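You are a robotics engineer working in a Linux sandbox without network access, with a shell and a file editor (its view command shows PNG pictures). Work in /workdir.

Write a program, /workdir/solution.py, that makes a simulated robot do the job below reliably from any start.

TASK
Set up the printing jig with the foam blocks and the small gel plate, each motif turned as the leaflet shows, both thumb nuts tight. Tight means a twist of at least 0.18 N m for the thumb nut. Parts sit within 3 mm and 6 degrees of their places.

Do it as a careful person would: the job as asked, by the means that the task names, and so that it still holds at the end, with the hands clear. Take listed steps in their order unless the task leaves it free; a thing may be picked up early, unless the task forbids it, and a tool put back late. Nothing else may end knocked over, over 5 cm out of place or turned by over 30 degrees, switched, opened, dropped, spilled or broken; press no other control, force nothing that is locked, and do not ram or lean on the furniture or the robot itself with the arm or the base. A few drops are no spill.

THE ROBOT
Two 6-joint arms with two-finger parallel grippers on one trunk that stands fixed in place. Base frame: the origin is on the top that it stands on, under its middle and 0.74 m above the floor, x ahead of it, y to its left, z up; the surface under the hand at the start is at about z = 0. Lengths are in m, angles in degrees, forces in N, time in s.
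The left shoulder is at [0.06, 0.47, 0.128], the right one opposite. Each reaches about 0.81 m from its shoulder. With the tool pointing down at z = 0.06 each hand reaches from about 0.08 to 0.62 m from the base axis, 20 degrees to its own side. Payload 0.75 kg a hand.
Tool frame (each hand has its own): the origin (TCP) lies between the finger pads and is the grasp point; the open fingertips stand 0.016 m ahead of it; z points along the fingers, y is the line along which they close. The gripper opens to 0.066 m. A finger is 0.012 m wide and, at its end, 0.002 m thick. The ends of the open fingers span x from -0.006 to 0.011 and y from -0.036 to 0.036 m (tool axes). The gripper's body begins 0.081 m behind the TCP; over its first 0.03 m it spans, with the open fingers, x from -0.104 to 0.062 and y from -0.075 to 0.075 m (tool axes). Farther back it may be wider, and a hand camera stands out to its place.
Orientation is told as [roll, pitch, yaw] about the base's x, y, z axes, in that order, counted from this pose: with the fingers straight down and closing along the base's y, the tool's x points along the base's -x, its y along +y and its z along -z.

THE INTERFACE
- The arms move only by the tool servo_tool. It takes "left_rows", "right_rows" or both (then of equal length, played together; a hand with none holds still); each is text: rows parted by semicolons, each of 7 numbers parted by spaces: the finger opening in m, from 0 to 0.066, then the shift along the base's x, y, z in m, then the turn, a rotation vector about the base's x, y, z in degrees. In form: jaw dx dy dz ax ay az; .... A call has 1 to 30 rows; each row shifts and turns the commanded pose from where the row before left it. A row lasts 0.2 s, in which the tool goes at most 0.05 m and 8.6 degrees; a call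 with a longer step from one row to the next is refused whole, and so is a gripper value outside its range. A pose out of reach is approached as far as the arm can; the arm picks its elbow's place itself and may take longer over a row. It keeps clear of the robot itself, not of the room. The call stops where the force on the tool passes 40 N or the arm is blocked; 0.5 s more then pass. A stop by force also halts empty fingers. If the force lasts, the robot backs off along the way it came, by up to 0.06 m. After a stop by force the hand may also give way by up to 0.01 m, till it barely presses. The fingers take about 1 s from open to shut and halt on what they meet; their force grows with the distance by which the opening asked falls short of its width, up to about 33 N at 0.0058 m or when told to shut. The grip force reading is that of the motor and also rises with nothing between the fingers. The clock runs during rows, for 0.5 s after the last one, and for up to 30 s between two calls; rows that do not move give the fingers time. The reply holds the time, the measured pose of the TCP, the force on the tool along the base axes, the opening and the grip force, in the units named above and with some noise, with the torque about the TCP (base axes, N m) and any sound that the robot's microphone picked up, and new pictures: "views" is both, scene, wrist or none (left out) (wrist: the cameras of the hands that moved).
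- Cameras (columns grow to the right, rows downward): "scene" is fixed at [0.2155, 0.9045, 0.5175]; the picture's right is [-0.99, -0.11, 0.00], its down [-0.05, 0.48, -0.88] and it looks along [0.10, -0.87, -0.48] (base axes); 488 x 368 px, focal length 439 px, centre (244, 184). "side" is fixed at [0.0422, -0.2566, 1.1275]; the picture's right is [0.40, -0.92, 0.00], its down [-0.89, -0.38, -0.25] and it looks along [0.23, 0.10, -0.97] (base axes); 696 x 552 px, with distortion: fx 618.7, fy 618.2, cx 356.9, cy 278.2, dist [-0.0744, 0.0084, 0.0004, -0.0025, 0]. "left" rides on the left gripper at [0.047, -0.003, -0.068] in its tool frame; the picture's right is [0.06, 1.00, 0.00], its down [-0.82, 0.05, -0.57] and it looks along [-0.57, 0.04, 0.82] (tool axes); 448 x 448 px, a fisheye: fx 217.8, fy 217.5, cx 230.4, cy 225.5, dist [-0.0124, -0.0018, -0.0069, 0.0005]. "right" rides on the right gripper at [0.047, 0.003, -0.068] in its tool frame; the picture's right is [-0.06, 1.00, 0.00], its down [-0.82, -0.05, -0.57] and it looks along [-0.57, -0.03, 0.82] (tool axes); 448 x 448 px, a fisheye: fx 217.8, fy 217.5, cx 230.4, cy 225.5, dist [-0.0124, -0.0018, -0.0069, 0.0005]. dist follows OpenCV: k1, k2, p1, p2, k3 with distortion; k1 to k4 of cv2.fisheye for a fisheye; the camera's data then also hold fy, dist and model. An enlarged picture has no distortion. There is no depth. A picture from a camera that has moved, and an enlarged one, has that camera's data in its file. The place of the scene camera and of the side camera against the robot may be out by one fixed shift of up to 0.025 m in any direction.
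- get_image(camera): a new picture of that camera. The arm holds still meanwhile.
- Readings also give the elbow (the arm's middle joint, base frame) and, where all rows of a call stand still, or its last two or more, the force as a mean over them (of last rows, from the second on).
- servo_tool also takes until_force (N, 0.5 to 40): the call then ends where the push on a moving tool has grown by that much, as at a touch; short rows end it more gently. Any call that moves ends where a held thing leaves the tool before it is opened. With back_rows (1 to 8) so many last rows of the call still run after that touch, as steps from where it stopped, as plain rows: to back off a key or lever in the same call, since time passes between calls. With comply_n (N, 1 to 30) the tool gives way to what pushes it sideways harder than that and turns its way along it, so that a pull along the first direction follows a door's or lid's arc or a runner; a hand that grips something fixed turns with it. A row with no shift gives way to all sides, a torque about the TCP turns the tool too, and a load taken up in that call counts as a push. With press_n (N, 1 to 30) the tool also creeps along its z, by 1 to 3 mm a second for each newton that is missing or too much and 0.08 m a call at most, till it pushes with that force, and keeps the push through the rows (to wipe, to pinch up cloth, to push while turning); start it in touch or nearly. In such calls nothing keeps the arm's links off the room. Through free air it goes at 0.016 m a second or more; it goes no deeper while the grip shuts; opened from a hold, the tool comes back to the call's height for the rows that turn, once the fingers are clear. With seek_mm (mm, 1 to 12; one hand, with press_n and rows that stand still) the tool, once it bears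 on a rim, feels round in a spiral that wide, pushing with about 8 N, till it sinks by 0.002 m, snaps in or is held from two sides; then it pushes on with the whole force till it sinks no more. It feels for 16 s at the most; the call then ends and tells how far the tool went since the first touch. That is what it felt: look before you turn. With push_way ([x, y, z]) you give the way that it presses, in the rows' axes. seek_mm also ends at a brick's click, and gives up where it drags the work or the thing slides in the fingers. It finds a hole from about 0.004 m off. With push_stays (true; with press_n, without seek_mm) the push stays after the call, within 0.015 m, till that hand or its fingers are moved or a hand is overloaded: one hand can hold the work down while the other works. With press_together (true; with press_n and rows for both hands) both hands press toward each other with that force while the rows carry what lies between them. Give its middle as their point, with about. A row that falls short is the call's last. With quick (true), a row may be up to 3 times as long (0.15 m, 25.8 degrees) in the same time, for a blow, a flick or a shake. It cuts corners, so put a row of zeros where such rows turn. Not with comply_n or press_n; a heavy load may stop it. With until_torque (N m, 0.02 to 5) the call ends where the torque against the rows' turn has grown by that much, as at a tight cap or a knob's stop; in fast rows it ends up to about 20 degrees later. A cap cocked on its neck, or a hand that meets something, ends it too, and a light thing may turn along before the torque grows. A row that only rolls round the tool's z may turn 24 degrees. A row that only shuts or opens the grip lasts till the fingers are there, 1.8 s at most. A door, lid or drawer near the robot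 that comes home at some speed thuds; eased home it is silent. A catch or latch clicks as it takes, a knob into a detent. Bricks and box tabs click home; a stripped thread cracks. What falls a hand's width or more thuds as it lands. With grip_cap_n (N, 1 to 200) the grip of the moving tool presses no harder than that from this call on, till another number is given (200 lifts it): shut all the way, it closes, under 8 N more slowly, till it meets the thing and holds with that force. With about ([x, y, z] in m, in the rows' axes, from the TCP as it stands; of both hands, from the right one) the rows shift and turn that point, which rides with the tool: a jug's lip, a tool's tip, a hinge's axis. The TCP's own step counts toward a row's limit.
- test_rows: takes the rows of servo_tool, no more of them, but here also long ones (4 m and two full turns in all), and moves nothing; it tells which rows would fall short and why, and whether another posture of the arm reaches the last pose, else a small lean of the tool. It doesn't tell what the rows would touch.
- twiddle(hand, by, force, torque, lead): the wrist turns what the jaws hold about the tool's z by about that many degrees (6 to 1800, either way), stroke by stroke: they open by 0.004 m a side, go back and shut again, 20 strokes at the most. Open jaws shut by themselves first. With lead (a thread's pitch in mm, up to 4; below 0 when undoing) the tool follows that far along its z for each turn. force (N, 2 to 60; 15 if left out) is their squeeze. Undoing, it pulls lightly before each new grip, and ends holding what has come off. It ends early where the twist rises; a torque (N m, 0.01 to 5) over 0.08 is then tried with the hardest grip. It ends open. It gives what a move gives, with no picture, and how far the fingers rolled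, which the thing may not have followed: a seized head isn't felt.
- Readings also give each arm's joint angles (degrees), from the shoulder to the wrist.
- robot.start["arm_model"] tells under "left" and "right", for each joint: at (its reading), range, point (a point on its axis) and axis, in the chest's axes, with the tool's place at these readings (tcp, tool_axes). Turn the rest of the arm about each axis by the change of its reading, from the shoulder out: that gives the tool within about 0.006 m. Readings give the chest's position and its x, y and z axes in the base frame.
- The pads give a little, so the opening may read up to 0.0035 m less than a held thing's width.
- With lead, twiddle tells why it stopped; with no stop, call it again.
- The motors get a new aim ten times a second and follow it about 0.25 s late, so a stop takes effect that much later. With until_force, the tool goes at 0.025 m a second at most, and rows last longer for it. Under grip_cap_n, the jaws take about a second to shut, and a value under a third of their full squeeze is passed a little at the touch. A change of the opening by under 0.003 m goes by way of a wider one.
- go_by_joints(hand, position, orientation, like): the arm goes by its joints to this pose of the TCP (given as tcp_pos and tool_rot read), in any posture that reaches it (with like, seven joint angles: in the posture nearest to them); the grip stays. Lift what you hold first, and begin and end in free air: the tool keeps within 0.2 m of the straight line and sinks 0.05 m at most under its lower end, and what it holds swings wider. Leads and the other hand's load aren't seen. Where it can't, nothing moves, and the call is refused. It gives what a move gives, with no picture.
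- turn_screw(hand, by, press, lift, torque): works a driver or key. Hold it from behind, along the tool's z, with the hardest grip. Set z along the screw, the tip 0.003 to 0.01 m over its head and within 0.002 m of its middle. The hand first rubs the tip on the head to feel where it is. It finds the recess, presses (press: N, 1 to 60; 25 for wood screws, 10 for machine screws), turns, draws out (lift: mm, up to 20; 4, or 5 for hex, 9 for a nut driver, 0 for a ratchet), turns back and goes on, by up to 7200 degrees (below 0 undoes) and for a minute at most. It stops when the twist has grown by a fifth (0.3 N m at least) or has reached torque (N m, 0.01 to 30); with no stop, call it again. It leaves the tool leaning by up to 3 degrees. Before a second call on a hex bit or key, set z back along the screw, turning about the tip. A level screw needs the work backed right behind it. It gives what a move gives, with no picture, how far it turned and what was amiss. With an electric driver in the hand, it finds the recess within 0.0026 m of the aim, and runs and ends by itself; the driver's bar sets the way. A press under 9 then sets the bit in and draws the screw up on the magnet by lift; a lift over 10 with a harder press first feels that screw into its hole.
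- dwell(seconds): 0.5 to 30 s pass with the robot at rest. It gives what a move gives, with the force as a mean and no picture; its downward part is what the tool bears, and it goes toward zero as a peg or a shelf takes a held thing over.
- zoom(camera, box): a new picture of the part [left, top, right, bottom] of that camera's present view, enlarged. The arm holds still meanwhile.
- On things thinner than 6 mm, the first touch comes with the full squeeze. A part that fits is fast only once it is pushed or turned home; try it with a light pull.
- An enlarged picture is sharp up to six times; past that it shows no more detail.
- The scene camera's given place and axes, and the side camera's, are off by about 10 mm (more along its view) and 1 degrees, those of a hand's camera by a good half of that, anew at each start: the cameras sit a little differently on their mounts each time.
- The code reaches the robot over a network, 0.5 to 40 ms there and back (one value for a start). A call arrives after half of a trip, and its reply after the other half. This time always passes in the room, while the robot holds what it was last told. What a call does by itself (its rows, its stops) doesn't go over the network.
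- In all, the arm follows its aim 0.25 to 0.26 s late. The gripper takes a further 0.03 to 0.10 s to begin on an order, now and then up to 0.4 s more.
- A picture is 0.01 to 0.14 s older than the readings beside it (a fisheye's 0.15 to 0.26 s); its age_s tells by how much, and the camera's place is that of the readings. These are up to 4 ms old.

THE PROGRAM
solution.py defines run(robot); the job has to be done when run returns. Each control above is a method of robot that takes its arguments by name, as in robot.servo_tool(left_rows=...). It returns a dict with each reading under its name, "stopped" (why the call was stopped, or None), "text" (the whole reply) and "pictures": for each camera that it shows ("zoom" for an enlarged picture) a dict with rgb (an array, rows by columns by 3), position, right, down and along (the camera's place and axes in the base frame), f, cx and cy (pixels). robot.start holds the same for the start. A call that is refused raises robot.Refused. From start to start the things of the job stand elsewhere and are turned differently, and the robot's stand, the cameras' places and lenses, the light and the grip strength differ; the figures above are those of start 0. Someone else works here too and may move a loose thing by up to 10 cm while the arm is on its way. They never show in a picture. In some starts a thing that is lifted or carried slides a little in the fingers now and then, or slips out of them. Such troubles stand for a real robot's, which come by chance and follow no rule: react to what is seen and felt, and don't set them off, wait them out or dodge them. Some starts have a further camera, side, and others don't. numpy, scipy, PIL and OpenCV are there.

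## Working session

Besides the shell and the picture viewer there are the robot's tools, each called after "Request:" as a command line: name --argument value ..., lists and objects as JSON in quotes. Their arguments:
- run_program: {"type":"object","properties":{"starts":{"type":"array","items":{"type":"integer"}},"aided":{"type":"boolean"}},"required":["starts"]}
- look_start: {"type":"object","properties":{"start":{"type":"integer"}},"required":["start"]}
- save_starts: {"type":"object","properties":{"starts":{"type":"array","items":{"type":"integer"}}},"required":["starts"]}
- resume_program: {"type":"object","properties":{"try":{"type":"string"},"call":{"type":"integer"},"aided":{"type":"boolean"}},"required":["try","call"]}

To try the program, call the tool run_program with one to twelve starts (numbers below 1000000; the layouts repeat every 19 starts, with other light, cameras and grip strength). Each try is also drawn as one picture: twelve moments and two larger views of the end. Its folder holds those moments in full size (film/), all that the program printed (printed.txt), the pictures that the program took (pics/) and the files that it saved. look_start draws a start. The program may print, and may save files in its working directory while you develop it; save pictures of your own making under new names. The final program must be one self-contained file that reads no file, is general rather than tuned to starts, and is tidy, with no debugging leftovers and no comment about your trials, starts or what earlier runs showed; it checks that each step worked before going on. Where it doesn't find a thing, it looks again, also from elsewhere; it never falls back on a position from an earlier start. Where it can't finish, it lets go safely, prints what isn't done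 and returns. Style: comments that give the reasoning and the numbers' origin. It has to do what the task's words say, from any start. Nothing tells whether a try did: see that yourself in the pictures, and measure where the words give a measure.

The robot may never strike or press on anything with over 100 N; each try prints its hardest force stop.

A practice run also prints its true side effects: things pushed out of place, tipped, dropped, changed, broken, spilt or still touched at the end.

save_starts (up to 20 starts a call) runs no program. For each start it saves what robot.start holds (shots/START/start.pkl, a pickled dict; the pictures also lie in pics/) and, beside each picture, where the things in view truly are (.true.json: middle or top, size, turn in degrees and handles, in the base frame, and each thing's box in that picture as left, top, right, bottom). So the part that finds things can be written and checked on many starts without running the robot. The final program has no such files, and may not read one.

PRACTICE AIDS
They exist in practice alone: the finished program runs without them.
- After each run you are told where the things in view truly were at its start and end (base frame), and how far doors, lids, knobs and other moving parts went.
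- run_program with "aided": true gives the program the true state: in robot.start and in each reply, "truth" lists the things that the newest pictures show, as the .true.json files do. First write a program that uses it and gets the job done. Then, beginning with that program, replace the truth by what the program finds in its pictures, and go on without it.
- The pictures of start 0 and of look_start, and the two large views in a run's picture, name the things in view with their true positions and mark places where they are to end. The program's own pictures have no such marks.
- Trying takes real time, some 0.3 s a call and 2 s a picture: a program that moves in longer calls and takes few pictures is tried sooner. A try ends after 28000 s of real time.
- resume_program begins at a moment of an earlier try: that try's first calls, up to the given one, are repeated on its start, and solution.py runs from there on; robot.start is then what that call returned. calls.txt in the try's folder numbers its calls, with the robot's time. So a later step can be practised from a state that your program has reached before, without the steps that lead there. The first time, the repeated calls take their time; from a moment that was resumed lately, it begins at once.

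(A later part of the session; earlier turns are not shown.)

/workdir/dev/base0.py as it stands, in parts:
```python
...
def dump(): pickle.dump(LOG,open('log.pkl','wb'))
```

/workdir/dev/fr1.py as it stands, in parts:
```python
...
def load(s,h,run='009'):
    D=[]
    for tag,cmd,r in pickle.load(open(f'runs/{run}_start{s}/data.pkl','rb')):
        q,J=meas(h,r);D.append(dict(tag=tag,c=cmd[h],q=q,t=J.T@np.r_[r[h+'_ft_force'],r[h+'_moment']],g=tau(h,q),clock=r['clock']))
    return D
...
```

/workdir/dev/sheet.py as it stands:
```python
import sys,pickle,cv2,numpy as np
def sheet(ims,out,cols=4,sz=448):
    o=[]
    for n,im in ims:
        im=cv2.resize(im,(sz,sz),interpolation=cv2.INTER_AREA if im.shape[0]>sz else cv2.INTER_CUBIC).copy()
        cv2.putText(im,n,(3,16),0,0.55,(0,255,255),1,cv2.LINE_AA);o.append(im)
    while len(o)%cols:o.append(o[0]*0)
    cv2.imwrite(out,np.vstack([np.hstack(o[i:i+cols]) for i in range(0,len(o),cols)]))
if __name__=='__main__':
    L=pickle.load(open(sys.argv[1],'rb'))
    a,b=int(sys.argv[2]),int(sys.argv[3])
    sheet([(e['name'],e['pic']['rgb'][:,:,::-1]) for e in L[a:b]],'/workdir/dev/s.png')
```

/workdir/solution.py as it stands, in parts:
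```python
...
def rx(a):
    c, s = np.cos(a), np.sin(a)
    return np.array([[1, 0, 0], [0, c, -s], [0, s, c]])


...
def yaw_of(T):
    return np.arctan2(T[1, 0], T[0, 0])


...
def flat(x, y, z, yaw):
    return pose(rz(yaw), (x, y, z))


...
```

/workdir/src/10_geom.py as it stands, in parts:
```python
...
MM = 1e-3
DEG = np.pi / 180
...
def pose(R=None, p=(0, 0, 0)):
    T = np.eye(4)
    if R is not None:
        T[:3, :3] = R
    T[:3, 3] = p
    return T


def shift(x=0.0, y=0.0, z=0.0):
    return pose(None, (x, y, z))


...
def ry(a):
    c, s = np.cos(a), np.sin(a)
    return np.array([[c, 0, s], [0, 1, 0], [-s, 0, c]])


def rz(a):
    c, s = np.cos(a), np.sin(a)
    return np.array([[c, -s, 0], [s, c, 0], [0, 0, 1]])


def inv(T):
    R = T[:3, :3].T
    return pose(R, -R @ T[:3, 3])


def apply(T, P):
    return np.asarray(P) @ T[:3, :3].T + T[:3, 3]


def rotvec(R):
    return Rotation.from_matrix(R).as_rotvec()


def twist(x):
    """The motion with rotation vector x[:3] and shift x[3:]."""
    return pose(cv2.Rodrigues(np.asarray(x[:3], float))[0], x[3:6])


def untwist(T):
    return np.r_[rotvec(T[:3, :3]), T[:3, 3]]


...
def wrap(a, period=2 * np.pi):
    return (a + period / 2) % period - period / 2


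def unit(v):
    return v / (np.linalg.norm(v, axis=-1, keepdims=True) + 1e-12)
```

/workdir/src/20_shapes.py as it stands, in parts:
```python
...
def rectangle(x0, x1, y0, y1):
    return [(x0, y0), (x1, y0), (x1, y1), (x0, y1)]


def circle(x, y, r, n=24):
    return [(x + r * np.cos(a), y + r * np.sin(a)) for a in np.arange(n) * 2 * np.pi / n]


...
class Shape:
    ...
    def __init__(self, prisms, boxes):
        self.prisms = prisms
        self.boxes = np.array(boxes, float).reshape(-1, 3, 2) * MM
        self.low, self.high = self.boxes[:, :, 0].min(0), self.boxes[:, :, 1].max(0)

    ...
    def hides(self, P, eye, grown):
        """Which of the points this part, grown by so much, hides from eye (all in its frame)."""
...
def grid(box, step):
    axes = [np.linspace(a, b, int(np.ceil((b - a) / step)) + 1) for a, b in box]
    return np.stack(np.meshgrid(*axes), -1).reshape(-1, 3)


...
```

```bash
cd /workdir && cat > src/30_vision.py <<'E'


# ---------------------------------------------------------------- seeing

# The parts' colours as chroma (see View): measured against the white board, so that light and cast drop out.
COLOURS = {
    'heart': (.13, -.13, 0), 'tree': (-.12, .16, -.05), 'house': (.16, .08, -.23), 'fish': (-.19, -.03, .22),
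    'moon': (-.02, -.12, .15), 'boat': (.24, -.03, -.21), 'wood': (.07, 0, -.07), 'frame': (.18, -.09, -.09),
    'brass': (.14, .04, -.18), 'gel': (-.06, .01, .05),
}

# Corners of one finger in the tool frame, y counted outward from its pad (mm, from the hand's own pictures).
FINGER = np.array([(8.8, 1.7, 13.7), (19, 24.9, -38.4), (8.4, -0.3, 13.2), (-0.9, -0.2, 13.9), (-26.8, 7, -56),
                   (24.4, 25.8, -44.5), (24.3, 26.3, -57.7), (-18.7, 7.7, -72.5), (20.1, 5, -41.6)]) * MM
CARRIAGE = np.array([(x, y, z) for x in (-24, 25) for y in (14, 75) for z in (-41, -75)]) * MM


def both_fingers(P, opening):
    return [(P + (0, opening / 2, 0)) * (1, side, 1) for side in (-1, 1)]


class Fingers:
    """The three edges of each finger that always stand out against the background, as a shape to be fitted."""
    cues = [('black', 1)]

    def __init__(self, opening):
        rows = []
        for corners, side in zip(both_fingers(FINGER, opening), (-1, 1)):
            for a, b, shares, out in ((0, 1, np.linspace(.04, .85, 20), (0, side, 0)),
                                      (2, 3, np.linspace(.2, .8, 6), (0, -side, 1)),
                                      (3, 4, np.linspace(.04, .9, 20), (0, -side, 0))):
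                line = corners[b] - corners[a]
                rows += [np.r_[corners[a] + s * line, unit(line), out] for s in shares]
        self.lines = np.split(np.array(rows), 3, axis=1)

    def edges(self, eye):
        return (*self.lines, np.zeros(len(self.lines[0]), int))


class View:
    """One picture of a hand's camera, whose pose is eye. white is the board's colour in that camera."""

    def __init__(self, picture, eye, white):
        self.rgb, self.eye = picture['rgb'], eye
        self.focal = np.array([picture['f'], picture.get('fy', picture['f'])])
        self.centre = np.array([picture['cx'], picture['cy']]) - 0.5  # OpenCV counts from the first pixel's middle
        self.fisheye = picture['dist'] if picture.get('model') == 'fisheye' else None
        self.clear = np.zeros(self.rgb.shape[:2], np.uint8)
        self.clear[3:-3, 3:-3] = 1
        if self.fisheye is not None:  # the picture is black outside the lens's circle
            rows, columns = np.indices(self.clear.shape)
            self.clear[np.hypot(columns - self.centre[0], rows - self.centre[1]) > 1.02 * self.focal[0]] = 0
        # The square root evens out the contrast of edges between light and shade.
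        self.tone = cv2.GaussianBlur(np.sqrt(self.rgb.astype(np.float32) / 255), (0, 0), 0.6)
        balanced = self.tone ** 2 / np.float32(white)
        balanced /= max(np.percentile(balanced.min(2)[self.clear > 0], 90), 0.05)
        self.light = balanced.mean(2)
        self.chroma = (balanced - self.light[..., None]) / (3 * self.light[..., None] + 0.15)
        self.cues = {}

    def project(self, P):
        """The pixels of points given in the camera's frame."""
        xy, z = P[..., :2], P[..., 2:]
        if self.fisheye is None:
            return self.focal * xy / np.maximum(z, MM) + self.centre
        r = np.linalg.norm(xy, axis=-1, keepdims=True) + 1e-12
        angle = np.minimum(np.arctan2(r, z), 1.45)  # the lens's polynomial holds no farther
        return self.focal * xy / r * angle * np.polyval([*self.fisheye[::-1], 1], angle ** 2) + self.centre

    def pixels(self, P):
        return self.project(apply(inv(self.eye), P))

    @staticmethod
    def sample(image, uv, how=cv2.INTER_CUBIC):
        return cv2.remap(image, np.clip(uv, -9, 9999).astype(np.float32), None, how)

    def shows(self, uv):
        return self.sample(self.clear, uv.reshape(1, -1, 2), cv2.INTER_NEAREST)[0] > 0

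    def cover(self, corners, margin):
        """Leave out the part of the picture that a convex body with these corners takes up."""
        between = np.linspace(corners[:, None], corners[None], 6).reshape(-1, 3)
        hull = cv2.convexHull(np.clip(self.pixels(between), -5000, 5000).round().astype(np.int32))
        cv2.fillConvexPoly(self.clear, hull, 0)
        cv2.polylines(self.clear, [hull], True, 0, 2 * margin + 1)

    def cue(self, name):
        """A picture that is about 1 greater on a thing of this colour than on the board."""
        if name not in self.cues:
            if name in COLOURS:
                colour = np.float32(COLOURS[name])
                self.cues[name] = self.chroma @ (colour / (colour @ colour))
            elif name == 'black':  # blind to edges between things that are both lighter than the gripper
                self.cues[name] = -2 * np.minimum(self.tone.max(2), 0.6)
            else:
                self.cues[name] = -2 * self.tone.mean(2)
        return self.cues[name]

    def edges_near(self, shape, T, reach, others):
        """For each point on the edges that the shape at T would show: how it moves across its edge in the
        picture with a small twist of the shape, and the places and weights of the picture's edges within reach."""
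        to_camera = inv(self.eye) @ T
        P, D, out, owner = shape.edges(inv(to_camera)[:3, 3])
        keep = self.shows(self.project(apply(to_camera, P))) if len(P) else np.zeros(0, bool)
        for other, place in others:
            if keep.any():
                keep[keep] = ~other.hides(apply(inv(place) @ T, P[keep]), (inv(place) @ self.eye)[:3, 3], MM)
        steps = np.arange(-reach - 1, reach + 1.01, 0.5)
        if not keep.any():
            return np.zeros((0, 6)), np.zeros((0, len(steps) - 4)), np.zeros((0, len(steps) - 4))
        P, D, out, owner = P[keep], D[keep], out[keep], owner[keep]
        uv = self.project(apply(to_camera, P))
        slope = np.stack([self.project(apply(to_camera, P + 1e-5 * e)) - uv for e in np.eye(3)], 2) / 1e-5
        along = unit(np.einsum('nij,nj->ni', slope, D))
        normal = along[:, ::-1] * (-1, 1)
        normal *= np.where(np.einsum('ni,nij,nj->n', normal, slope, out) < 0, -1, 1)[:, None]
        pull = np.einsum('ni,nij->nj', normal, slope)
        line = uv[:, None] + steps[:, None] * normal[:, None]
        profile = sum(self.sample(self.tone, line + k * along[:, None]) for k in (-1.2, 0, 1.2)) / 3
        rise = np.linalg.norm(profile[:, 2:] - profile[:, :-2], axis=2)
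        before, here, after = rise[:, :-2], rise[:, 1:-1], rise[:, 2:]
        places = steps[2:-2] + 0.5 * np.clip(0.5 * (before - after) / (before - 2 * here + after - 1e-9), -1, 1)
        weights = ((here > before) & (here >= after) & (here > 0.012)) * np.minimum(here / 0.06, 1)
        weights *= self.shows(line[:, 2:-2]).reshape(weights.shape)
        for i, (name, sense) in enumerate(shape.cues):
            mine = owner == i
            if name and mine.any():
                cue = sum(self.sample(self.cue(name), line[mine] + k * along[mine, None], cv2.INTER_LINEAR)
                          for k in (-1.2, 1.2)) / 2
                weights[mine] *= np.clip(sense * (cue[:, :-4] - cue[:, 4:]) / 0.15, 0.03, 1)
        return np.c_[np.cross(P, pull), pull], places, weights


class Fit:
    """A shape's pose, with the number of its edge points in view and the share of them that the picture bears out."""

    def __init__(self, T, seen, share):
        self.T, self.seen, self.share = T, seen, share
        self.support = seen * share


def spread(tilt, turn, sideways, height):
    """How far a pose may be off (degrees and mm), as standard deviations of a twist."""
    return np.array([tilt * DEG, tilt * DEG, turn * DEG, sideways * MM, sideways * MM, height * MM])


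def fit(view, shape, expected, doubt, width, others=(), start=None):
    """Move a shape from where it is expected till its edges lie on the picture's.

    Each edge point is drawn to the picture's edges within about width pixels; that width then narrows."""
    T = expected if start is None else start
    for width in [width * 0.6 ** k for k in range(9) if width * 0.6 ** k > 0.8] + [0.7, 0.6]:
        J, places, weights = view.edges_near(shape, T, np.ceil(3 * width), others)
        moved, x = untwist(inv(expected) @ T), np.zeros(6)
        noise = max(2 * width, 1.5) ** 2  # neighbouring points err alike, so each counts for less than it seems
        for _ in range(4):
            near = weights * np.exp(-0.5 * ((places - (J @ x)[:, None]) / width) ** 2)
            total = near.sum(1)
            trust = total / (total + 0.15) / noise
            aim = (near * places).sum(1) / (total + 1e-9)
            x = np.linalg.solve(J.T @ (J * trust[:, None]) + np.diag(doubt ** -2.0),
                                J.T @ (trust * aim) - moved / doubt ** 2)
        T = T @ twist(x)
    return Fit(T, len(J), (total / (total + 0.15)).mean() if len(J) else 0.0)


def fit_around(view, shape, expected, doubt, width, others=(), tries=8):
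    """The best of several fits that start scattered by the doubt, as one alone may stick on wrong edges."""
    scatter = np.random.RandomState(0).randn(tries, 6) * doubt * 0.7
    scatter[0] = 0
    return max((fit(view, shape, expected, doubt, width, others, expected @ twist(x)) for x in scatter),
               key=lambda f: f.support)


def likeness(view, name):
    """A picture that runs from -1 to 1 with how much each pixel looks like a thing of this colour."""
    if name not in COLOURS:
        return np.clip((0.42 - view.light) / 0.12 - np.linalg.norm(view.chroma, axis=2) / 0.05, -1, 1)
    colour = np.float32(COLOURS[name])
    along = view.cue(name)
    aside = np.linalg.norm(view.chroma - along[..., None] * colour, axis=2) / np.linalg.norm(colour)
    return np.clip(np.minimum((along - 0.5) / 0.2, (0.4 * along - aside) / 0.12), -1, 1)


def ground_grid(area, z, cell):
    x, y = np.meshgrid(np.arange(area[0], area[1], cell), np.arange(area[2], area[3], cell))
    return np.stack([x, y, np.full_like(x, z)], -1)


def match(view, evidence, marks, area, z, cell, yaws, count):
    """The flat poses at height z where the evidence, seen from above, best agrees with a pattern.

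    marks are the pattern's outlines (mm), each with the evidence due in it; later ones cover earlier ones."""
    radius = int(max(np.linalg.norm(outline, axis=1).max() for outline, _ in marks) * MM / cell) + 1
    ground = ground_grid(np.add(area, np.array([-1, 1, -1, 1]) * radius * cell), z, cell)
    above = view.sample((evidence * view.clear).astype(np.float32), view.pixels(ground), cv2.INTER_LINEAR)
    scores = []
    for yaw in yaws:
        pattern = np.zeros((2 * radius + 1,) * 2, np.float32)
        for outline, due in marks:
            corners = np.array(outline) @ rz(yaw)[:2, :2].T * MM / cell + radius
            cv2.fillPoly(pattern, [np.round(corners * 16).astype(np.int32)], due, shift=4)
        # Both signs weigh the same, so that an even patch scores nothing.
        pattern = np.where(pattern > 0, pattern / pattern[pattern > 0].sum(), -pattern / pattern[pattern < 0].sum())
        scores.append(cv2.matchTemplate(above, pattern / 2, cv2.TM_CCORR))
    best, turn = np.max(scores, 0), np.argmax(scores, 0)
    found = []
    for _ in range(count):
        row, column = np.unravel_index(best.argmax(), best.shape)
        found.append((best[row, column], pose(rz(yaws[turn[row, column]]), ground[row + radius, column + radius])))
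        cv2.circle(best, (int(column), int(row)), max(3, radius // 2), -1, -1)
    return found
E
python3 - <<'E'
import re
p='/workdir/src/20_shapes.py';s=open(p).read()
s=s.replace("""        self.prisms = prisms
""","""        self.prisms, self.cues = prisms, [(p.cue, p.sense) for p in prisms]
""")
open(p,'w').write(s)
E
cat > src/40_arm.py <<'E'


# ---------------------------------------------------------------- the arms
# Link lengths and joint ranges are those of robot.start['arm_model']. Angles are counted as the right arm reads them.

SHOULDER = {'left': np.array([0.06, 0.47, 0.128]), 'right': np.array([0.06, -0.47, 0.128])}
UPPER_ARM, FOREARM, HAND = np.array([0.0596, 0, 0.3]), 0.3, 0.2
LOWEST = np.array([-170, -99, 24, -170, 5, -168]) * DEG  # short of the stops, the straight elbow and wrist
HIGHEST = np.array([170, 66, 172, 170, 122, 168]) * DEG
DOWN = np.diag([-1.0, 1, -1])  # the tool's axes when it points down, at no yaw
OPEN = 0.066
# Where the cameras are meant to sit on the hands.
MOUNT = {'left': twist(np.r_[np.array([-28.09, -26.42, 83.55]) * DEG, np.array([47.04, -2.83, -68.5]) * MM]),
         'right': twist(np.r_[np.array([-26.88, -28.5, 90.13]) * DEG, np.array([47.07, 2.8, -68.45]) * MM])}


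def chain(hand, q):
    """The elbow's place and the tool's pose at these joint angles."""
    R = rz(q[0]) @ ry(q[1])
    elbow = SHOULDER[hand] + R @ UPPER_ARM
    R = R @ ry(q[2])
    wrist = elbow + FOREARM * R[:, 2]
    R = R @ rz(q[3]) @ ry(q[4]) @ rz(q[5])
    return elbow, pose(R, wrist + HAND * R[:, 2])


def tool_at(hand, q):
    return chain(hand, q)[1]


def joints_at(hand, T):
    """The joint angles, elbow up, for a tool pose; for one out of reach the elbow is straight."""
    wrist = T[:3, 3] - HAND * T[:3, 2] - SHOULDER[hand]
    upper = np.linalg.norm(UPPER_ARM)
    kink = np.arctan2(UPPER_ARM[0], UPPER_ARM[2])
    bend = np.arccos(np.clip((wrist @ wrist - upper ** 2 - FOREARM ** 2) / (2 * upper * FOREARM), -1, 1))
    swing = np.arctan2(wrist[1], wrist[0])
    lean = (np.arctan2(np.hypot(wrist[0], wrist[1]), wrist[2])
            - np.arctan2(FOREARM * np.sin(bend), upper + FOREARM * np.cos(bend)))
    M = (rz(swing) @ ry(lean + bend)).T @ T[:3, :3]
    return np.array([swing, lean - kink, bend + kink, np.arctan2(M[1, 2], M[0, 2]),
                     np.arccos(np.clip(M[2, 2], -1, 1)), np.arctan2(M[2, 1], -M[2, 0])])


def sag_and_play(hand, q):
    """By how much each joint hangs beyond its command, and by how much friction makes it trail.

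    Both were fitted to the readings of free moves; they grow with the torque of the arm's weight."""
    def energy(q):
        elbow, T = chain(hand, q)
        return 9.81 * (0.775 * elbow[2] + 0.375 * apply(T, (0, 0, -HAND))[2] + 0.9 * apply(T, (-0.01, 0, -0.12))[2])
    level = energy(q)
    weight = np.array([0] + [(level - energy(q + 1e-5 * e)) / 1e-5 for e in np.eye(6)[1:5]] + [0])
    sag = weight * (0, 0.14, 0, 0.7, 0.5, 0) + (0, 0, 0.53, 0, 0, 0)
    play = np.array([0.28, 0.16 + 0.08 * abs(weight[1]), 0.33, 0.1, 0.08, 0.26])
    return sag * DEG, play * DEG


def way_between(A, B, long_way=False):
    """The way from one tool pose to another, as a function of its share. The TCP goes straight, and the
    tool turns about the vertical, so that a thing that is level in the hand at both ends stays level."""
    x, y, z, w = Rotation.from_matrix(B[:3, :3] @ A[:3, :3].T).as_quat()
    turn = wrap(2 * np.arctan2(z, w))
    if long_way:
        turn -= np.copysign(2 * np.pi, turn)
    lean = np.r_[rotvec(rz(-turn) @ B[:3, :3] @ A[:3, :3].T), 0, 0, 0]

    def at(s):
        return pose(rz(s * turn) @ twist(s * lean)[:3, :3] @ A[:3, :3], A[:3, 3] + s * (B[:3, 3] - A[:3, 3]))
    return at, np.linalg.norm(B[:3, 3] - A[:3, 3]), np.hypot(turn, np.linalg.norm(lean))


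class Arm:
    """One arm with its camera. Poses are true ones: the joints' and the camera's errors are taken out."""

    def __init__(self, robot, hand):
        self.robot, self.hand = robot, hand
        self.offsets, self.mount, self.white = np.zeros(6), MOUNT[hand], np.ones(3)
        self.note(robot.start)
        # Rows are steps of a commanded pose that is never told; it is estimated, and corrected after each free move.
        self.command = tool_at(hand, self.q - sag_and_play(hand, self.q)[0])
        self.side, self.unsure = np.zeros(6), True
        self.jaw = float(np.clip(self.width, 0, OPEN))

    def note(self, reply):
        R = Rotation.from_euler('xyz', reply[self.hand + '_tool_rot'], degrees=True).as_matrix() @ DOWN
        self.q = joints_at(self.hand, pose(R, reply[self.hand + '_tcp_pos']))
        self.width = reply[self.hand + '_grip_width']
        return reply

    @property
    def tool(self):
        return tool_at(self.hand, self.q + self.offsets)

    def reaches(self, T):
        q = joints_at(self.hand, T) - self.offsets
        return bool((q > LOWEST).all() and (q < HIGHEST).all())

    def way(self, A, B, pace=30 * MM):
        """Poses, one a row, that ease from A to B within the joints' ranges; None if there are none."""
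        for long_way in (False, True):
            at, length, angle = way_between(A, B, long_way)
            # A row may turn 8.6 degrees; the eased middle is a quarter faster than the mean.
            rows = int(np.ceil(1.25 * max(length / pace, angle / (6 * DEG))))
            speed = np.minimum(np.minimum(np.arange(1, rows + 1), np.arange(rows, 0, -1)), max(1, rows // 5))
            poses = [at(s) for s in np.cumsum(speed) / max(speed.sum(), 1)] or [B]
            q = np.array([joints_at(self.hand, T) - self.offsets for T in [A] + poses])
            low, high = np.minimum(LOWEST, q[0] - DEG), np.maximum(HIGHEST, q[0] + DEG)
            if (q > low).all() and (q < high).all() and np.abs(np.diff(q, axis=0)).max() < 30 * DEG:
                return poses
        return None

    def play(self, commands, jaws, **options):
        """Send commanded poses and finger openings as rows. Tells whether they all ran."""
        rows = []
        for T, jaw in zip(commands, jaws):
            step = np.r_[T[:3, 3] - self.command[:3, 3], rotvec(T[:3, :3] @ self.command[:3, :3].T) / DEG]
            parts = int(max(np.linalg.norm(step[:3]) / 0.049, np.linalg.norm(step[3:]) / 8.5)) + 1
            rows += [' '.join(f'{v:.5f}' for v in np.r_[jaw, step / parts])] * parts
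            self.command, self.jaw = T, jaw
        for first in range(0, len(rows), 30):
            reply = self.note(self.robot.servo_tool(**{self.hand + '_rows': '; '.join(rows[first:first + 30])}, **options))
            log('rows', self.hand, len(rows), self.command, self.tool, self.width, reply['stopped'])  #DBG
            if reply['stopped']:
                self.lost_track()
                return False
        return True

    def lost_track(self):
        """After the robot has moved the command by itself, begin again from where the arm stands."""
        self.command = tool_at(self.hand, self.q - sag_and_play(self.hand, self.q)[0])
        self.side, self.unsure = np.zeros(6), True

    def follow(self, poses, jaw=None, free=True, rest=1):
        """Lead the tool through the poses. Each joint's command leads by its play, the way it is to move.

        free says that the hand touches nothing at the end, so what it misses by is an error of the command."""
        commands, q = [], self.q
        for T in poses:
            before, q = q, joints_at(self.hand, T) - self.offsets
            self.side = np.clip(self.side + (q - before) / (0.1 * DEG), -1, 1)
            sag, play = sag_and_play(self.hand, q)
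            commands.append(tool_at(self.hand, q - sag + play * self.side))
        commands += commands[-1:] * rest
        if not self.play(commands, [self.jaw if jaw is None else jaw] * len(commands)):
            return False
        if free:
            # Most of a miss is the arm's tremor of about 0.8 mm, which passes; so only a part is taken as error.
            gain = 0.9 if self.unsure else 0.4
            self.command = tool_at(self.hand, joints_at(self.hand, self.command) + gain * (self.q - q))
            self.unsure = False
        return True

    def go(self, *stops, pace=30 * MM, **options):
        """Go straight from stop to stop."""
        poses = []
        for A, B in zip((self.tool,) + stops, stops):
            way = self.way(A, B, pace)
            if way is None:
                raise Setback(f'the {self.hand} arm has no way to {np.round(B[:3, 3], 3)}')
            poses += way
        return self.follow(poses, **options)

    def settle(self, T, within, point=(0, 0, 0), tries=4):
        """Repeat the aim till a point that rides with the tool is that close to its place."""
        for _ in range(tries):
            if np.linalg.norm(apply(self.tool, point) - apply(T, point)) < within:
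                break
            self.follow([T])

    def grip(self, jaw, **options):
        self.play([self.command] * 2, [jaw] * 2, **options)

    def view(self, picture):
        view = View(picture, self.tool @ self.mount, self.white)
        for part in both_fingers(FINGER, self.width) + both_fingers(CARRIAGE, self.width):
            view.cover(apply(self.tool, part), 2)
        view.cover(apply(self.tool, grid(((-0.11, 0.02), (-0.08, 0.08), (-0.09, -0.07)), 0.2)), 2)  # the body
        return view

    def look(self):
        picture = self.note(self.robot.get_image(camera=self.hand))['pictures'][self.hand]
        log('picture', self.hand, picture, self.q, self.width, self.offsets, self.mount, self.white)  #DBG
        return self.view(picture)

    def find_mount(self, picture):
        """Find where the camera sits on the hand, from where the fingers show in its picture."""
        view = View(picture, np.eye(4), self.white)
        found = fit_around(view, Fingers(self.width), inv(MOUNT[self.hand]), spread(1, 1, 6, 6), 8, tries=16)
        self.mount = inv(found.T)
        return found.share
E
cat > src/15_setback.py <<'E'


class Setback(Exception):
    """A step didn't work out; the caller looks again and tries anew."""
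E
cat > dev/lib.py <<'E'
import glob,pickle,sys,time,os
def log(*a): pass
for _f in sorted(glob.glob('/workdir/src/[1-8]*.py')): exec(compile(open(_f).read(),_f,'exec'))
np.set_printoptions(suppress=True,precision=2,linewidth=190)
sys.path.insert(0,'/workdir/dev')
from sheet import sheet
TRUTH=pickle.load(open('/workdir/dev/truth.pkl','rb'))
class Fake:
    def __init__(s,start): s.start=start
def start_of(s): return pickle.load(open(f'/workdir/shots/{s}/start.pkl','rb'))
def canvas(v,sc=2,mask=True):
    im=v.rgb[:,:,::-1].copy()
    if mask: im[v.clear==0]=im[v.clear==0]//2+np.uint8([60,0,0])
    return cv2.resize(im,None,fx=sc,fy=sc,interpolation=cv2.INTER_CUBIC)
def draw(im,v,shape,T,col=(0,255,0)):
    sc=im.shape[0]/v.rgb.shape[0]
    P=shape.edges((inv(T)@v.eye)[:3,3])[0]
    for u in v.pixels(apply(T,P)):
        if np.all(np.abs(u)<3000): cv2.circle(im,tuple(int(a) for a in np.round(((u+0.5)*sc-0.5)*8)),6,col,-1,cv2.LINE_AA,3)
    return im
E
cat > dev/t1.py <<'E'
exec(open('/workdir/dev/lib.py').read())
XS=pickle.load(open('dev/fing3.pkl','rb'));ims=[]
for s in range(19):
    S=start_of(s);o=''
    for h in('left','right'):
        a=Arm(Fake(S),h);t=time.time();sh=a.find_mount(S['pictures'][h])
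        e=untwist(inv(MOUNT[h])@a.mount);ref=shift(5.5*MM,0,-6.1*MM)@XS[s,h];d=a.mount@inv(ref)
        o+=f"{sh:.2f} {(a.mount[:3,3]-MOUNT[h][:3,3])/MM} d {(a.mount[:3,3]-ref[:3,3])/MM} {rotvec(d[:3,:3])/DEG} | "
        if s<3: v=a.view(S['pictures'][h]);ims.append((f'{s}{h}',draw(canvas(v),v,Fingers(a.width),a.tool)))
    print(s,o)
print(time.time()-t)
sheet(ims,'dev/s.png',3,448)
E
python3 dev/t1.py
```

```text
0 0.87 [ 7.24 -0.22 -8.03] d [ 1.45  0.02 -2.81] [ 0.06 -0.05  0.  ] | 0.86 [12.35  4.11 -9.11] d [ 1.51  0.22 -2.43] [ 0.03 -0.16  0.1 ] | 
1 0.86 [-2.77  0.67  5.31] d [ 1.54 -0.26 -2.81] [-0.1  -0.09 -0.11] | 0.87 [-2.08 -7.82  2.62] d [ 1.24 -0.03 -2.25] [-0.03 -0.08 -0.02] | 
2 0.81 [ 4.47 -8.44 -2.4 ] d [ 1.58 -0.07 -3.17] [ 0.08 -0.07 -0.02] | 0.86 [  2.41   4.62 -10.45] d [ 1.44  0.5  -2.64] [ 0.16 -0.11  0.2 ] | 
3 0.83 [ 1.81 -2.42  0.67] d [ 1.61 -0.37 -3.08] [-0.11 -0.1  -0.15] | 0.87 [ 0.61  2.84 -2.  ] d [ 1.49  0.24 -2.5 ] [ 0.08 -0.2   0.11] | 
4 0.85 [-7.58 -0.87  0.85] d [ 1.37 -0.28 -2.82] [-0.09 -0.06 -0.12] | 0.86 [ 0.82 -3.5  -2.74] d [ 1.72  0.18 -3.08] [ 0.06 -0.16  0.09] | 
5 0.85 [ 2.16 -3.56  1.86] d [ 1.63 -0.19 -3.26] [-0.   -0.   -0.07] | 0.85 [ 9.48  1.82 -2.83] d [ 1.54  0.07 -2.63] [-0.01 -0.22  0.05] | 
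6 0.86 [8.62 1.64 0.91] d [ 1.56 -0.04 -3.01] [ 0.04 -0.17 -0.  ] | 0.86 [-6.13  0.02 -0.14] d [ 1.6   0.14 -3.43] [ 0.07 -0.07  0.05] | 
7 0.87 [ 4.14  0.29 -4.82] d [ 1.59 -0.23 -2.66] [-0.06 -0.14 -0.11] | 0.87 [-3.25  0.58  2.49] d [ 1.66 -0.11 -2.95] [-0.09 -0.18 -0.05] | 
8 0.86 [-7.81  1.07  4.61] d [ 1.48  0.23 -2.82] [ 0.13 -0.06  0.11] | 0.86 [-1.8   4.26  9.08] d [ 1.57  0.11 -2.78] [-0.   -0.09  0.04] | 
9 0.83 [-2.63 -2.4   4.37] d [ 1.97 -0.45 -3.6 ] [-0.11 -0.23 -0.16] | 0.87 [-5.58 -1.09  0.62] d [ 1.57 -0.09 -2.88] [-0.1  -0.13 -0.02] | 
10 0.87 [-0.81 -3.33 -7.  ] d [ 1.67  0.04 -3.15] [ 0.08 -0.17  0.01] | 0.87 [ 4.76  4.76 -5.39] d [ 1.47  0.18 -2.84] [ 0.03 -0.05  0.08] | 
11 0.85 [0.66 6.11 1.64] d [ 1.51 -0.11 -2.91] [-0.03 -0.12 -0.05] | 0.86 [ 0.91  7.6  -1.8 ] d [ 1.73  0.34 -3.06] [ 0.09 -0.15  0.11] | 
12 0.75 [-3.98 -2.36  7.91] d [ 1.55  0.8  -3.17] [0.53 0.03 0.26] | 0.87 [  8.91   0.96 -11.53] d [ 1.83  0.11 -3.11] [-0.05 -0.17  0.08] | 
13 0.84 [ 5.6   7.7  -7.63] d [ 1.6  -0.76 -3.14] [-0.27  0.   -0.34] | 0.86 [  2.62  -1.03 -10.5 ] d [ 1.58  0.03 -3.28] [ 0.01 -0.09  0.01] | 
14 0.87 [-1.19 -3.55 -1.05] d [ 1.72  0.22 -3.09] [ 0.13 -0.18  0.11] | 0.87 [-1.83  6.38  2.44] d [ 1.53  0.1  -2.95] [-0.05 -0.03  0.05] | 
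15 0.84 [-7.62  1.87  4.36] d [ 1.49 -0.03 -2.72] [ 0.01 -0.07 -0.02] | 0.87 [-0.64 -3.5  -6.58] d [ 1.47  0.29 -2.88] [ 0.11 -0.03  0.11] | 
16 0.85 [3.17 0.04 0.48] d [ 1.65  0.19 -3.04] [ 0.15 -0.18  0.08] | 0.85 [ 1.95  1.38 -0.96] d [ 1.61  0.14 -3.  ] [-0.03 -0.15  0.1 ] | 
17 0.85 [-5.28  3.91 -1.71] d [ 1.62 -0.18 -2.95] [-0.1  -0.13 -0.06] | 0.86 [  9.87  -3.93 -10.83] d [ 1.57 -0.17 -2.59] [-0.09 -0.14 -0.04] | 
18 0.86 [-1.5  -0.88 -2.64] d [ 1.65 -0.22 -2.97] [-0.05 -0.15 -0.09] | 0.87 [-1.53  0.44  0.1 ] d [ 1.63  0.14 -3.14] [ 0.06 -0.13  0.06] | 
0.1717231273651123
```

View /workdir/dev/s.png

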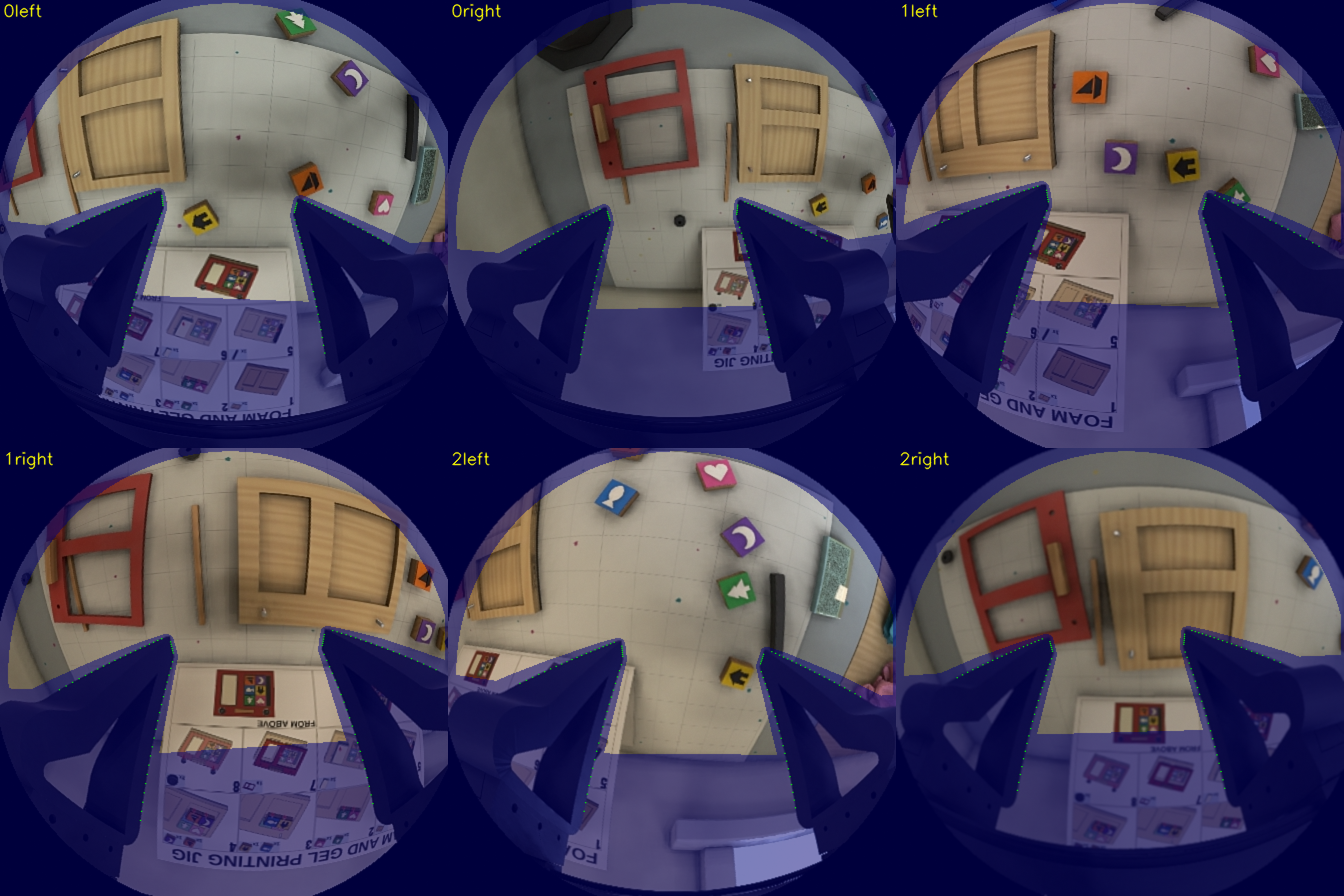

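```bash
cd /workdir && python3 - <<'E'
p='src/40_arm.py';s=open(p).read()
s=s.replace("""        view.cover(apply(self.tool, grid(((-0.11, 0.02), (-0.08, 0.08), (-0.09, -0.07)), 0.2)), 2)  # the body
""","")
s=s.replace("""    def play(self, commands""","""    def vantage(self, point, distance, roll=0, lean=0, tilt=0):
        \"\"\"A pose whose camera has the point in the clear part of its picture, that far beyond the TCP.

        The tool leans sideways by lean, and outward by tilt or as much more as its reach demands (degrees).\"\"\"
        outward = np.arctan2(*(point - SHOULDER[self.hand])[1::-1])
        for tilt in range(tilt, 70, 5):
            R = rz(outward) @ ry(-tilt * DEG) @ rx(lean * DEG) @ DOWN @ rz(roll * DEG)
            T = pose(R, point - R @ (0.03, 0, distance))
            if self.reaches(T) and joints_at(self.hand, T)[2] > LOWEST[2] + 10 * DEG:
                return T
        return None

    def play(self, commands""")
open(p,'w').write(s)
p='src/30_vision.py';s=open(p).read()
s=s.replace("""        if self.fisheye is not None:  # the picture is black outside the lens's circle
            rows, columns = np.indices(self.clear.shape)
            self.clear[np.hypot(columns - self.centre[0], rows - self.centre[1]) > 1.02 * self.focal[0]] = 0
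""","""        if self.fisheye is not None:  # outside the lens's circle it is black, and the gripper's body fills its foot
            down, across = (np.indices(self.clear.shape).T - self.centre[::-1]).T / self.focal[0]
            self.clear[(np.hypot(across, down) > 1.02) | (down > 0.68)] = 0
""")
open(p,'w').write(s)
E
cat > src/50_parts.py <<'E'


# ---------------------------------------------------------------- finding the parts

def halo(outline, inner, outer):
    """Marks for match: nothing of the colour in a ring round the outline. The gap is for the sides that show."""
    outline = np.array(outline, float)
    half = np.abs(outline).max(0)
    return [(outline * (1 + outer / half), -1), (outline * (1 + inner / half), 0), (outline, 1)]


class Part:
    """A loose thing. T is its last known pose, or None; period is the turn after which it looks the same."""

    def __init__(self, name, shape, colour, marks, period, cell, outline=None):
        self.name, self.shape, self.colour, self.marks = name, shape, colour, marks
        self.period, self.cell, self.outline = period * DEG, cell * MM, outline
        self.T = None

    def candidates(self, view, area, count):
        """Flat poses on the board where the picture has a patch of this part's colour and form."""
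        reach = np.linalg.norm(self.marks[2][0], axis=1).max() * MM
        step = 2 * self.cell / reach
        yaws = np.arange(0, self.period, self.period / np.ceil(self.period / step)) if self.period else [0]
        return match(view, likeness(view, self.colour), self.marks, area, BOARD_Z - self.shape.low[2],
                     self.cell, yaws, count)


def make_jig():
    return Part('jig', JIG, 'wood', halo(rectangle(-110, 110, -91, 91), 6, 25), 180, 6, JIG_OUTLINE)


WORK_AREA = (0.03, 0.62, -0.64, 0.60)  # where on the table the things may lie


def find_jig(view, jig, doubt):
    """The best fit of the jig anywhere in the picture; its pockets tell which way round it lies."""
    fits = []
    for score, T in jig.candidates(view, WORK_AREA, 2):
        if score > 0.25:
            rough = fit_around(view, JIG_OUTLINE, T, doubt, 8, tries=4).T
            fits += [fit_around(view, JIG, rough @ pose(rz(turn)), spread(1.5, 1, 2, 3), 3, tries=3)
                     for turn in (0, np.pi)]
    return max(fits, key=lambda f: f.support, default=Fit(None, 0, 0))


def board_colour(view):
    """Seen from above, most of the work area is the white board or the grey table."""
    uv = view.pixels(ground_grid((0.2, 0.47, -0.42, 0.42), BOARD_Z, 0.01)).reshape(-1, 2)
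    colours = view.sample(view.rgb, uv[None], cv2.INTER_LINEAR)[0][view.shows(uv)].astype(float) + 1
    return np.median(colours / colours.mean(1, keepdims=True), 0)
E
cat > src/55_calib.py <<'E'


# ---------------------------------------------------------------- calibration
# The joints' readings are off by a degree or so each, which puts the fingers some degrees and millimetres
# from where they are read. Pictures of the jig from several sides tell those errors.

# Roll, lean and tilt of the tool (degrees) and its distance from the jig: they move every joint of the wrist.
CALIBRATION_VIEWS = ((0, 0, 0, 0.20), (75, 15, 0, 0.16), (150, -5, 10, 0.17), (20, -20, 25, 0.14),
                     (-70, -15, 0, 0.16), (-150, 10, 10, 0.17), (-20, 20, 0, 0.15))


def solve_errors(arms, mounts, sightings, jig):
    """Set the arms' errors from sightings (arm, joint angles, the jig's pose in the camera's frame).

    Returns the jig's pose and each sighting's misfit in mm."""
    def unpack(x):
        errors = {arm: (y[:6] * DEG, twist(np.r_[y[6:9] * DEG, y[9:] * MM]) @ mounts[arm])
                  for arm, y in zip(arms, x[4:].reshape(-1, 12))}
        return flat(jig[0, 3] + x[0] * MM, jig[1, 3] + x[1] * MM, JIG_Z + x[2] * MM, yaw_of(jig) + x[3] * DEG), errors

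    def misfits(x):
        place, errors = unpack(x)
        rows = [untwist(inv(place) @ tool_at(arm.hand, q + errors[arm][0]) @ errors[arm][1] @ seen)
                for arm, q, seen in sightings]
        return np.array(rows) * np.repeat([3 / DEG, 1 / MM], 3)  # a degree counts as 3 mm

    likely = np.r_[50, 50, 0.3, 20, np.tile([0.7, 0.7, 0.7, 2, 2, 2] + [0.3] * 3 + [1.0] * 3, len(arms))]
    x = least_squares(lambda x: np.r_[misfits(x).ravel(), 0.5 * x / likely], np.zeros(len(likely)),
                      loss='soft_l1', f_scale=1.0).x
    place, errors = unpack(x)
    for arm in arms:
        arm.offsets, arm.mount = errors[arm]
    log('calibration', x, misfits(x))  #DBG
    return place, np.linalg.norm(misfits(x), axis=1)
E
cat > dev/dbg.py <<'E'
import pickle, traceback
LOG = []


def log(kind, *items):
    def pack(x):
        if isinstance(x, dict) and 'rgb' in x:
            return dict(x, rgb=cv2.imencode('.png', x['rgb'])[1])
        return x.copy() if isinstance(x, np.ndarray) else x
    with open('log.pkl', 'ab') as f:
        pickle.dump((kind, CLOCK[0], CLOCK[1]) + tuple(pack(x) for x in items), f)


def say(*items):
    with open('say.txt', 'a') as f, np.printoptions(suppress=True, precision=2, linewidth=200):
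        print(f'[{CLOCK[1]} {CLOCK[0]:.0f}s p{CLOCK[2]}]', *[f'{x:.2f}' if isinstance(x, float) else x for x in items], file=f)


CLOCK = [0, 0, 0]


class Counted:
    def __init__(self, robot):
        self.robot, self.start, self.Refused = robot, robot.start, robot.Refused

    def __getattr__(self, name):
        def call(**kw):
            r = getattr(self.robot, name)(**kw)
            CLOCK[0], CLOCK[1], CLOCK[2] = r.get('clock', CLOCK[0]), CLOCK[1] + 1, CLOCK[2] + (name in ('get_image', 'zoom'))
            if r.get('truth'):
                log('truth', r['truth'])
            return r
        return call
E
cat > build.py <<'E'
"""build.py [final | main.py]: joins src/*.py into solution.py"""
import glob,sys,re
arg=sys.argv[1] if len(sys.argv)>1 else None
files=sorted(glob.glob('/workdir/src/[0-8]*.py'))
files+=[arg] if arg and arg!='final' else sorted(glob.glob('/workdir/src/9*.py'))
text=''.join(open(f).read() for f in files)
if arg=='final':
    text=''.join(l for l in text.splitlines(True) if '#DBG' not in l)
else:
    text+='\n\n'+open('/workdir/dev/dbg.py').read()
compile(text,'solution.py','exec')
open('/workdir/solution.py','w').write(text);print(len(text.splitlines()),'lines')
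E
cat > dev/main_survey.py <<'E'


def run(robot):
    robot = Counted(robot)
    arms = [Arm(robot, h) for h in ('left', 'right')]
    jig = make_jig()
    for arm in arms:
        p = robot.start['pictures'][arm.hand]
        sh = arm.find_mount(p)
        arm.white = board_colour(arm.view(p))
        say('mount', sh, arm.white)
    mounts = {a: a.mount for a in arms}
    def park(arm):
        side = np.sign(SHOULDER[arm.hand][1])
        arm.go(pose(DOWN, (0.28, side * 0.47, 0.22)), pace=0.045)
    park(arms[1])
    sightings = []
    for arm in arms:
        side = np.sign(SHOULDER[arm.hand][1])
        for roll, lean, tilt, d in CALIBRATION_VIEWS:
            centre = np.array([0.3, -0.03, JIG_Z]) if jig.T is None else jig.T[:3, 3]
            arm.go(arm.vantage(centre, d, roll, lean, tilt), pace=0.045, rest=2)
            v = arm.look()
            f = find_jig(v, jig, spread(4, 4, 12, 8))
            say('jig', f.seen, f.share)
            if f.share > 0.4:
                sightings.append((arm, arm.q, inv(v.eye) @ f.T))
                jig.T, mis = solve_errors(arms, mounts, sightings, f.T if jig.T is None else jig.T)
        say('mis', mis, arm.offsets / DEG, jig.T[:3, 3] / MM, yaw_of(jig.T) / DEG)
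        for x, y in ((0.45, 0.05), (0.45, 0.32), (0.22, 0.33), (0.2, 0.08)) if side > 0 else ((0.45, -0.2), (0.45, -0.47), (0.22, -0.44), (0.2, -0.22)):
            arm.go(arm.vantage(np.array([x, y, 0.02]), 0.21), pace=0.045, rest=2)
            arm.look()
        park(arm)
    print(mis.round(1), jig.T[:3, 3].round(4), yaw_of(jig.T) / DEG)
E
cat > dev/t2.py <<'E'
exec(open('/workdir/dev/lib.py').read())
for s in range(19):
    S=start_of(s);o=''
    for h in('left','right'):
        a=Arm(Fake(S),h);a.find_mount(S['pictures'][h]);a.white=board_colour(a.view(S['pictures'][h]));v=a.view(S['pictures'][h])
        t=time.time();f=find_jig(v,make_jig(),spread(4,4,12,8));j=TRUTH[s]['printing jig']
        o+=f"{a.white} {f.seen} {f.share:.2f} "+(f"{(f.T[:3,3]-j['centre'])/MM} {wrap(yaw_of(f.T)-j['yaw']*DEG)/DEG:.0f} | " if f.T is not None else '')
    print(s,o)
print(time.time()-t)
E
python3 dev/t2.py && python3 build.py dev/main_survey.py
```

```text
0 [1.03 1.03 0.94] 462 0.85 [ 4.93 -9.79  4.29] 1 | [1.05 1.02 0.93] 492 0.84 [-1.23 13.49 10.35] -0 | 
1 [1.09 1.   0.91] 399 0.84 [ 6.94  2.41 -1.66] 1 | [1.15 1.02 0.84] 472 0.73 [-4.77 15.04  9.54] -2 | 
2 [1.09 1.02 0.9 ] 245 0.75 [-16.62  24.72  -2.9 ] -6 | [1.09 1.02 0.9 ] 422 0.80 [ 1.56 11.93  6.23] -2 | 
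3 [1.08 0.99 0.93] 376 0.55 [-21.36  -7.76   4.49] -82 | [1.09 1.   0.9 ] 462 0.82 [-12.62  14.24   0.5 ] 3 | 
4 [1.08 1.01 0.9 ] 304 0.83 [-6.9  -2.34  3.72] -2 | [1.06 1.01 0.93] 484 0.85 [-5.8  -7.01 -1.03] 4 | 
5 [1.05 1.01 0.94] 370 0.82 [ 2.59 -9.15  7.51] 0 | [1.08 1.01 0.91] 402 0.64 [ 2.34 12.08  2.22] -1 | 
6 [1.06 1.01 0.93] 437 0.83 [ 7.9   4.27 -3.76] 1 | [1.05 1.02 0.93] 438 0.82 [-0.85  4.5   6.95] -2 | 
7 [1.06 1.02 0.92] 353 0.84 [-2.09 -6.84  1.63] -1 | [1.1  1.01 0.89] 485 0.83 [-15.57   3.56   3.5 ] 0 | 
8 [1.01 1.02 0.97] 459 0.83 [ 2.54  6.44 -1.18] -1 | [1.02 1.01 0.97] 455 0.84 [12.34 -3.65 -0.07] -1 | 
9 [1.05 1.02 0.93] 176 0.84 [-12.36   7.86   6.76] -1 | [1.07 1.01 0.92] 321 0.85 [-6.1  -7.23  8.05] 2 | 
10 [0.97 1.01 1.02] 443 0.83 [ 1.85 -2.65  4.38] 1 | [1.02 0.99 0.99] 427 0.84 [ 2.11 11.83 12.03] 0 | 
11 [1.04 1.01 0.95] 387 0.80 [-9.8   1.49  6.14] -1 | [1.06 0.99 0.95] 492 0.85 [-5.23  0.84  5.61] -0 | 
12 [1.04 1.02 0.95] 475 0.19 [ 99.22 544.53   5.79] -166 | [1.08 1.01 0.91] 0 0.00 
13 [1.11 0.99 0.9 ] 321 0.73 [ 6.49 33.09 -6.53] 0 | [1.18 0.97 0.85] 494 0.77 [ -2.43 -13.15   1.16] 0 | 
14 [1.03 1.01 0.95] 368 0.84 [  1.   -11.69   7.09] 4 | [1.06 1.01 0.94] 371 0.69 [-16.69  13.17   6.5 ] 1 | 
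15 [1.04 1.01 0.95] 341 0.85 [-3.06  4.06  0.62] 1 | [1.02 1.03 0.96] 488 0.82 [-9.5  12.24 11.38] -1 | 
16 [1.07 0.99 0.94] 425 0.82 [-4.63  6.49  4.61] 2 | [1.1  1.   0.91] 428 0.72 [-8.95 -2.8  -1.17] -1 | 
17 [0.99 1.01 1.  ] 367 0.84 [ -2.74  18.37 -11.91] -5 | [1.07 1.   0.92] 263 0.85 [ -2.63 -14.19   4.85] 0 | 
18 [1.05 0.99 0.96] 390 0.83 [ 2.16 11.03 -2.96] -0 | [1.1  0.99 0.91] 377 0.77 [ 7.79 17.66  5.86] 1 | 
0.34064412117004395
825 lines
```

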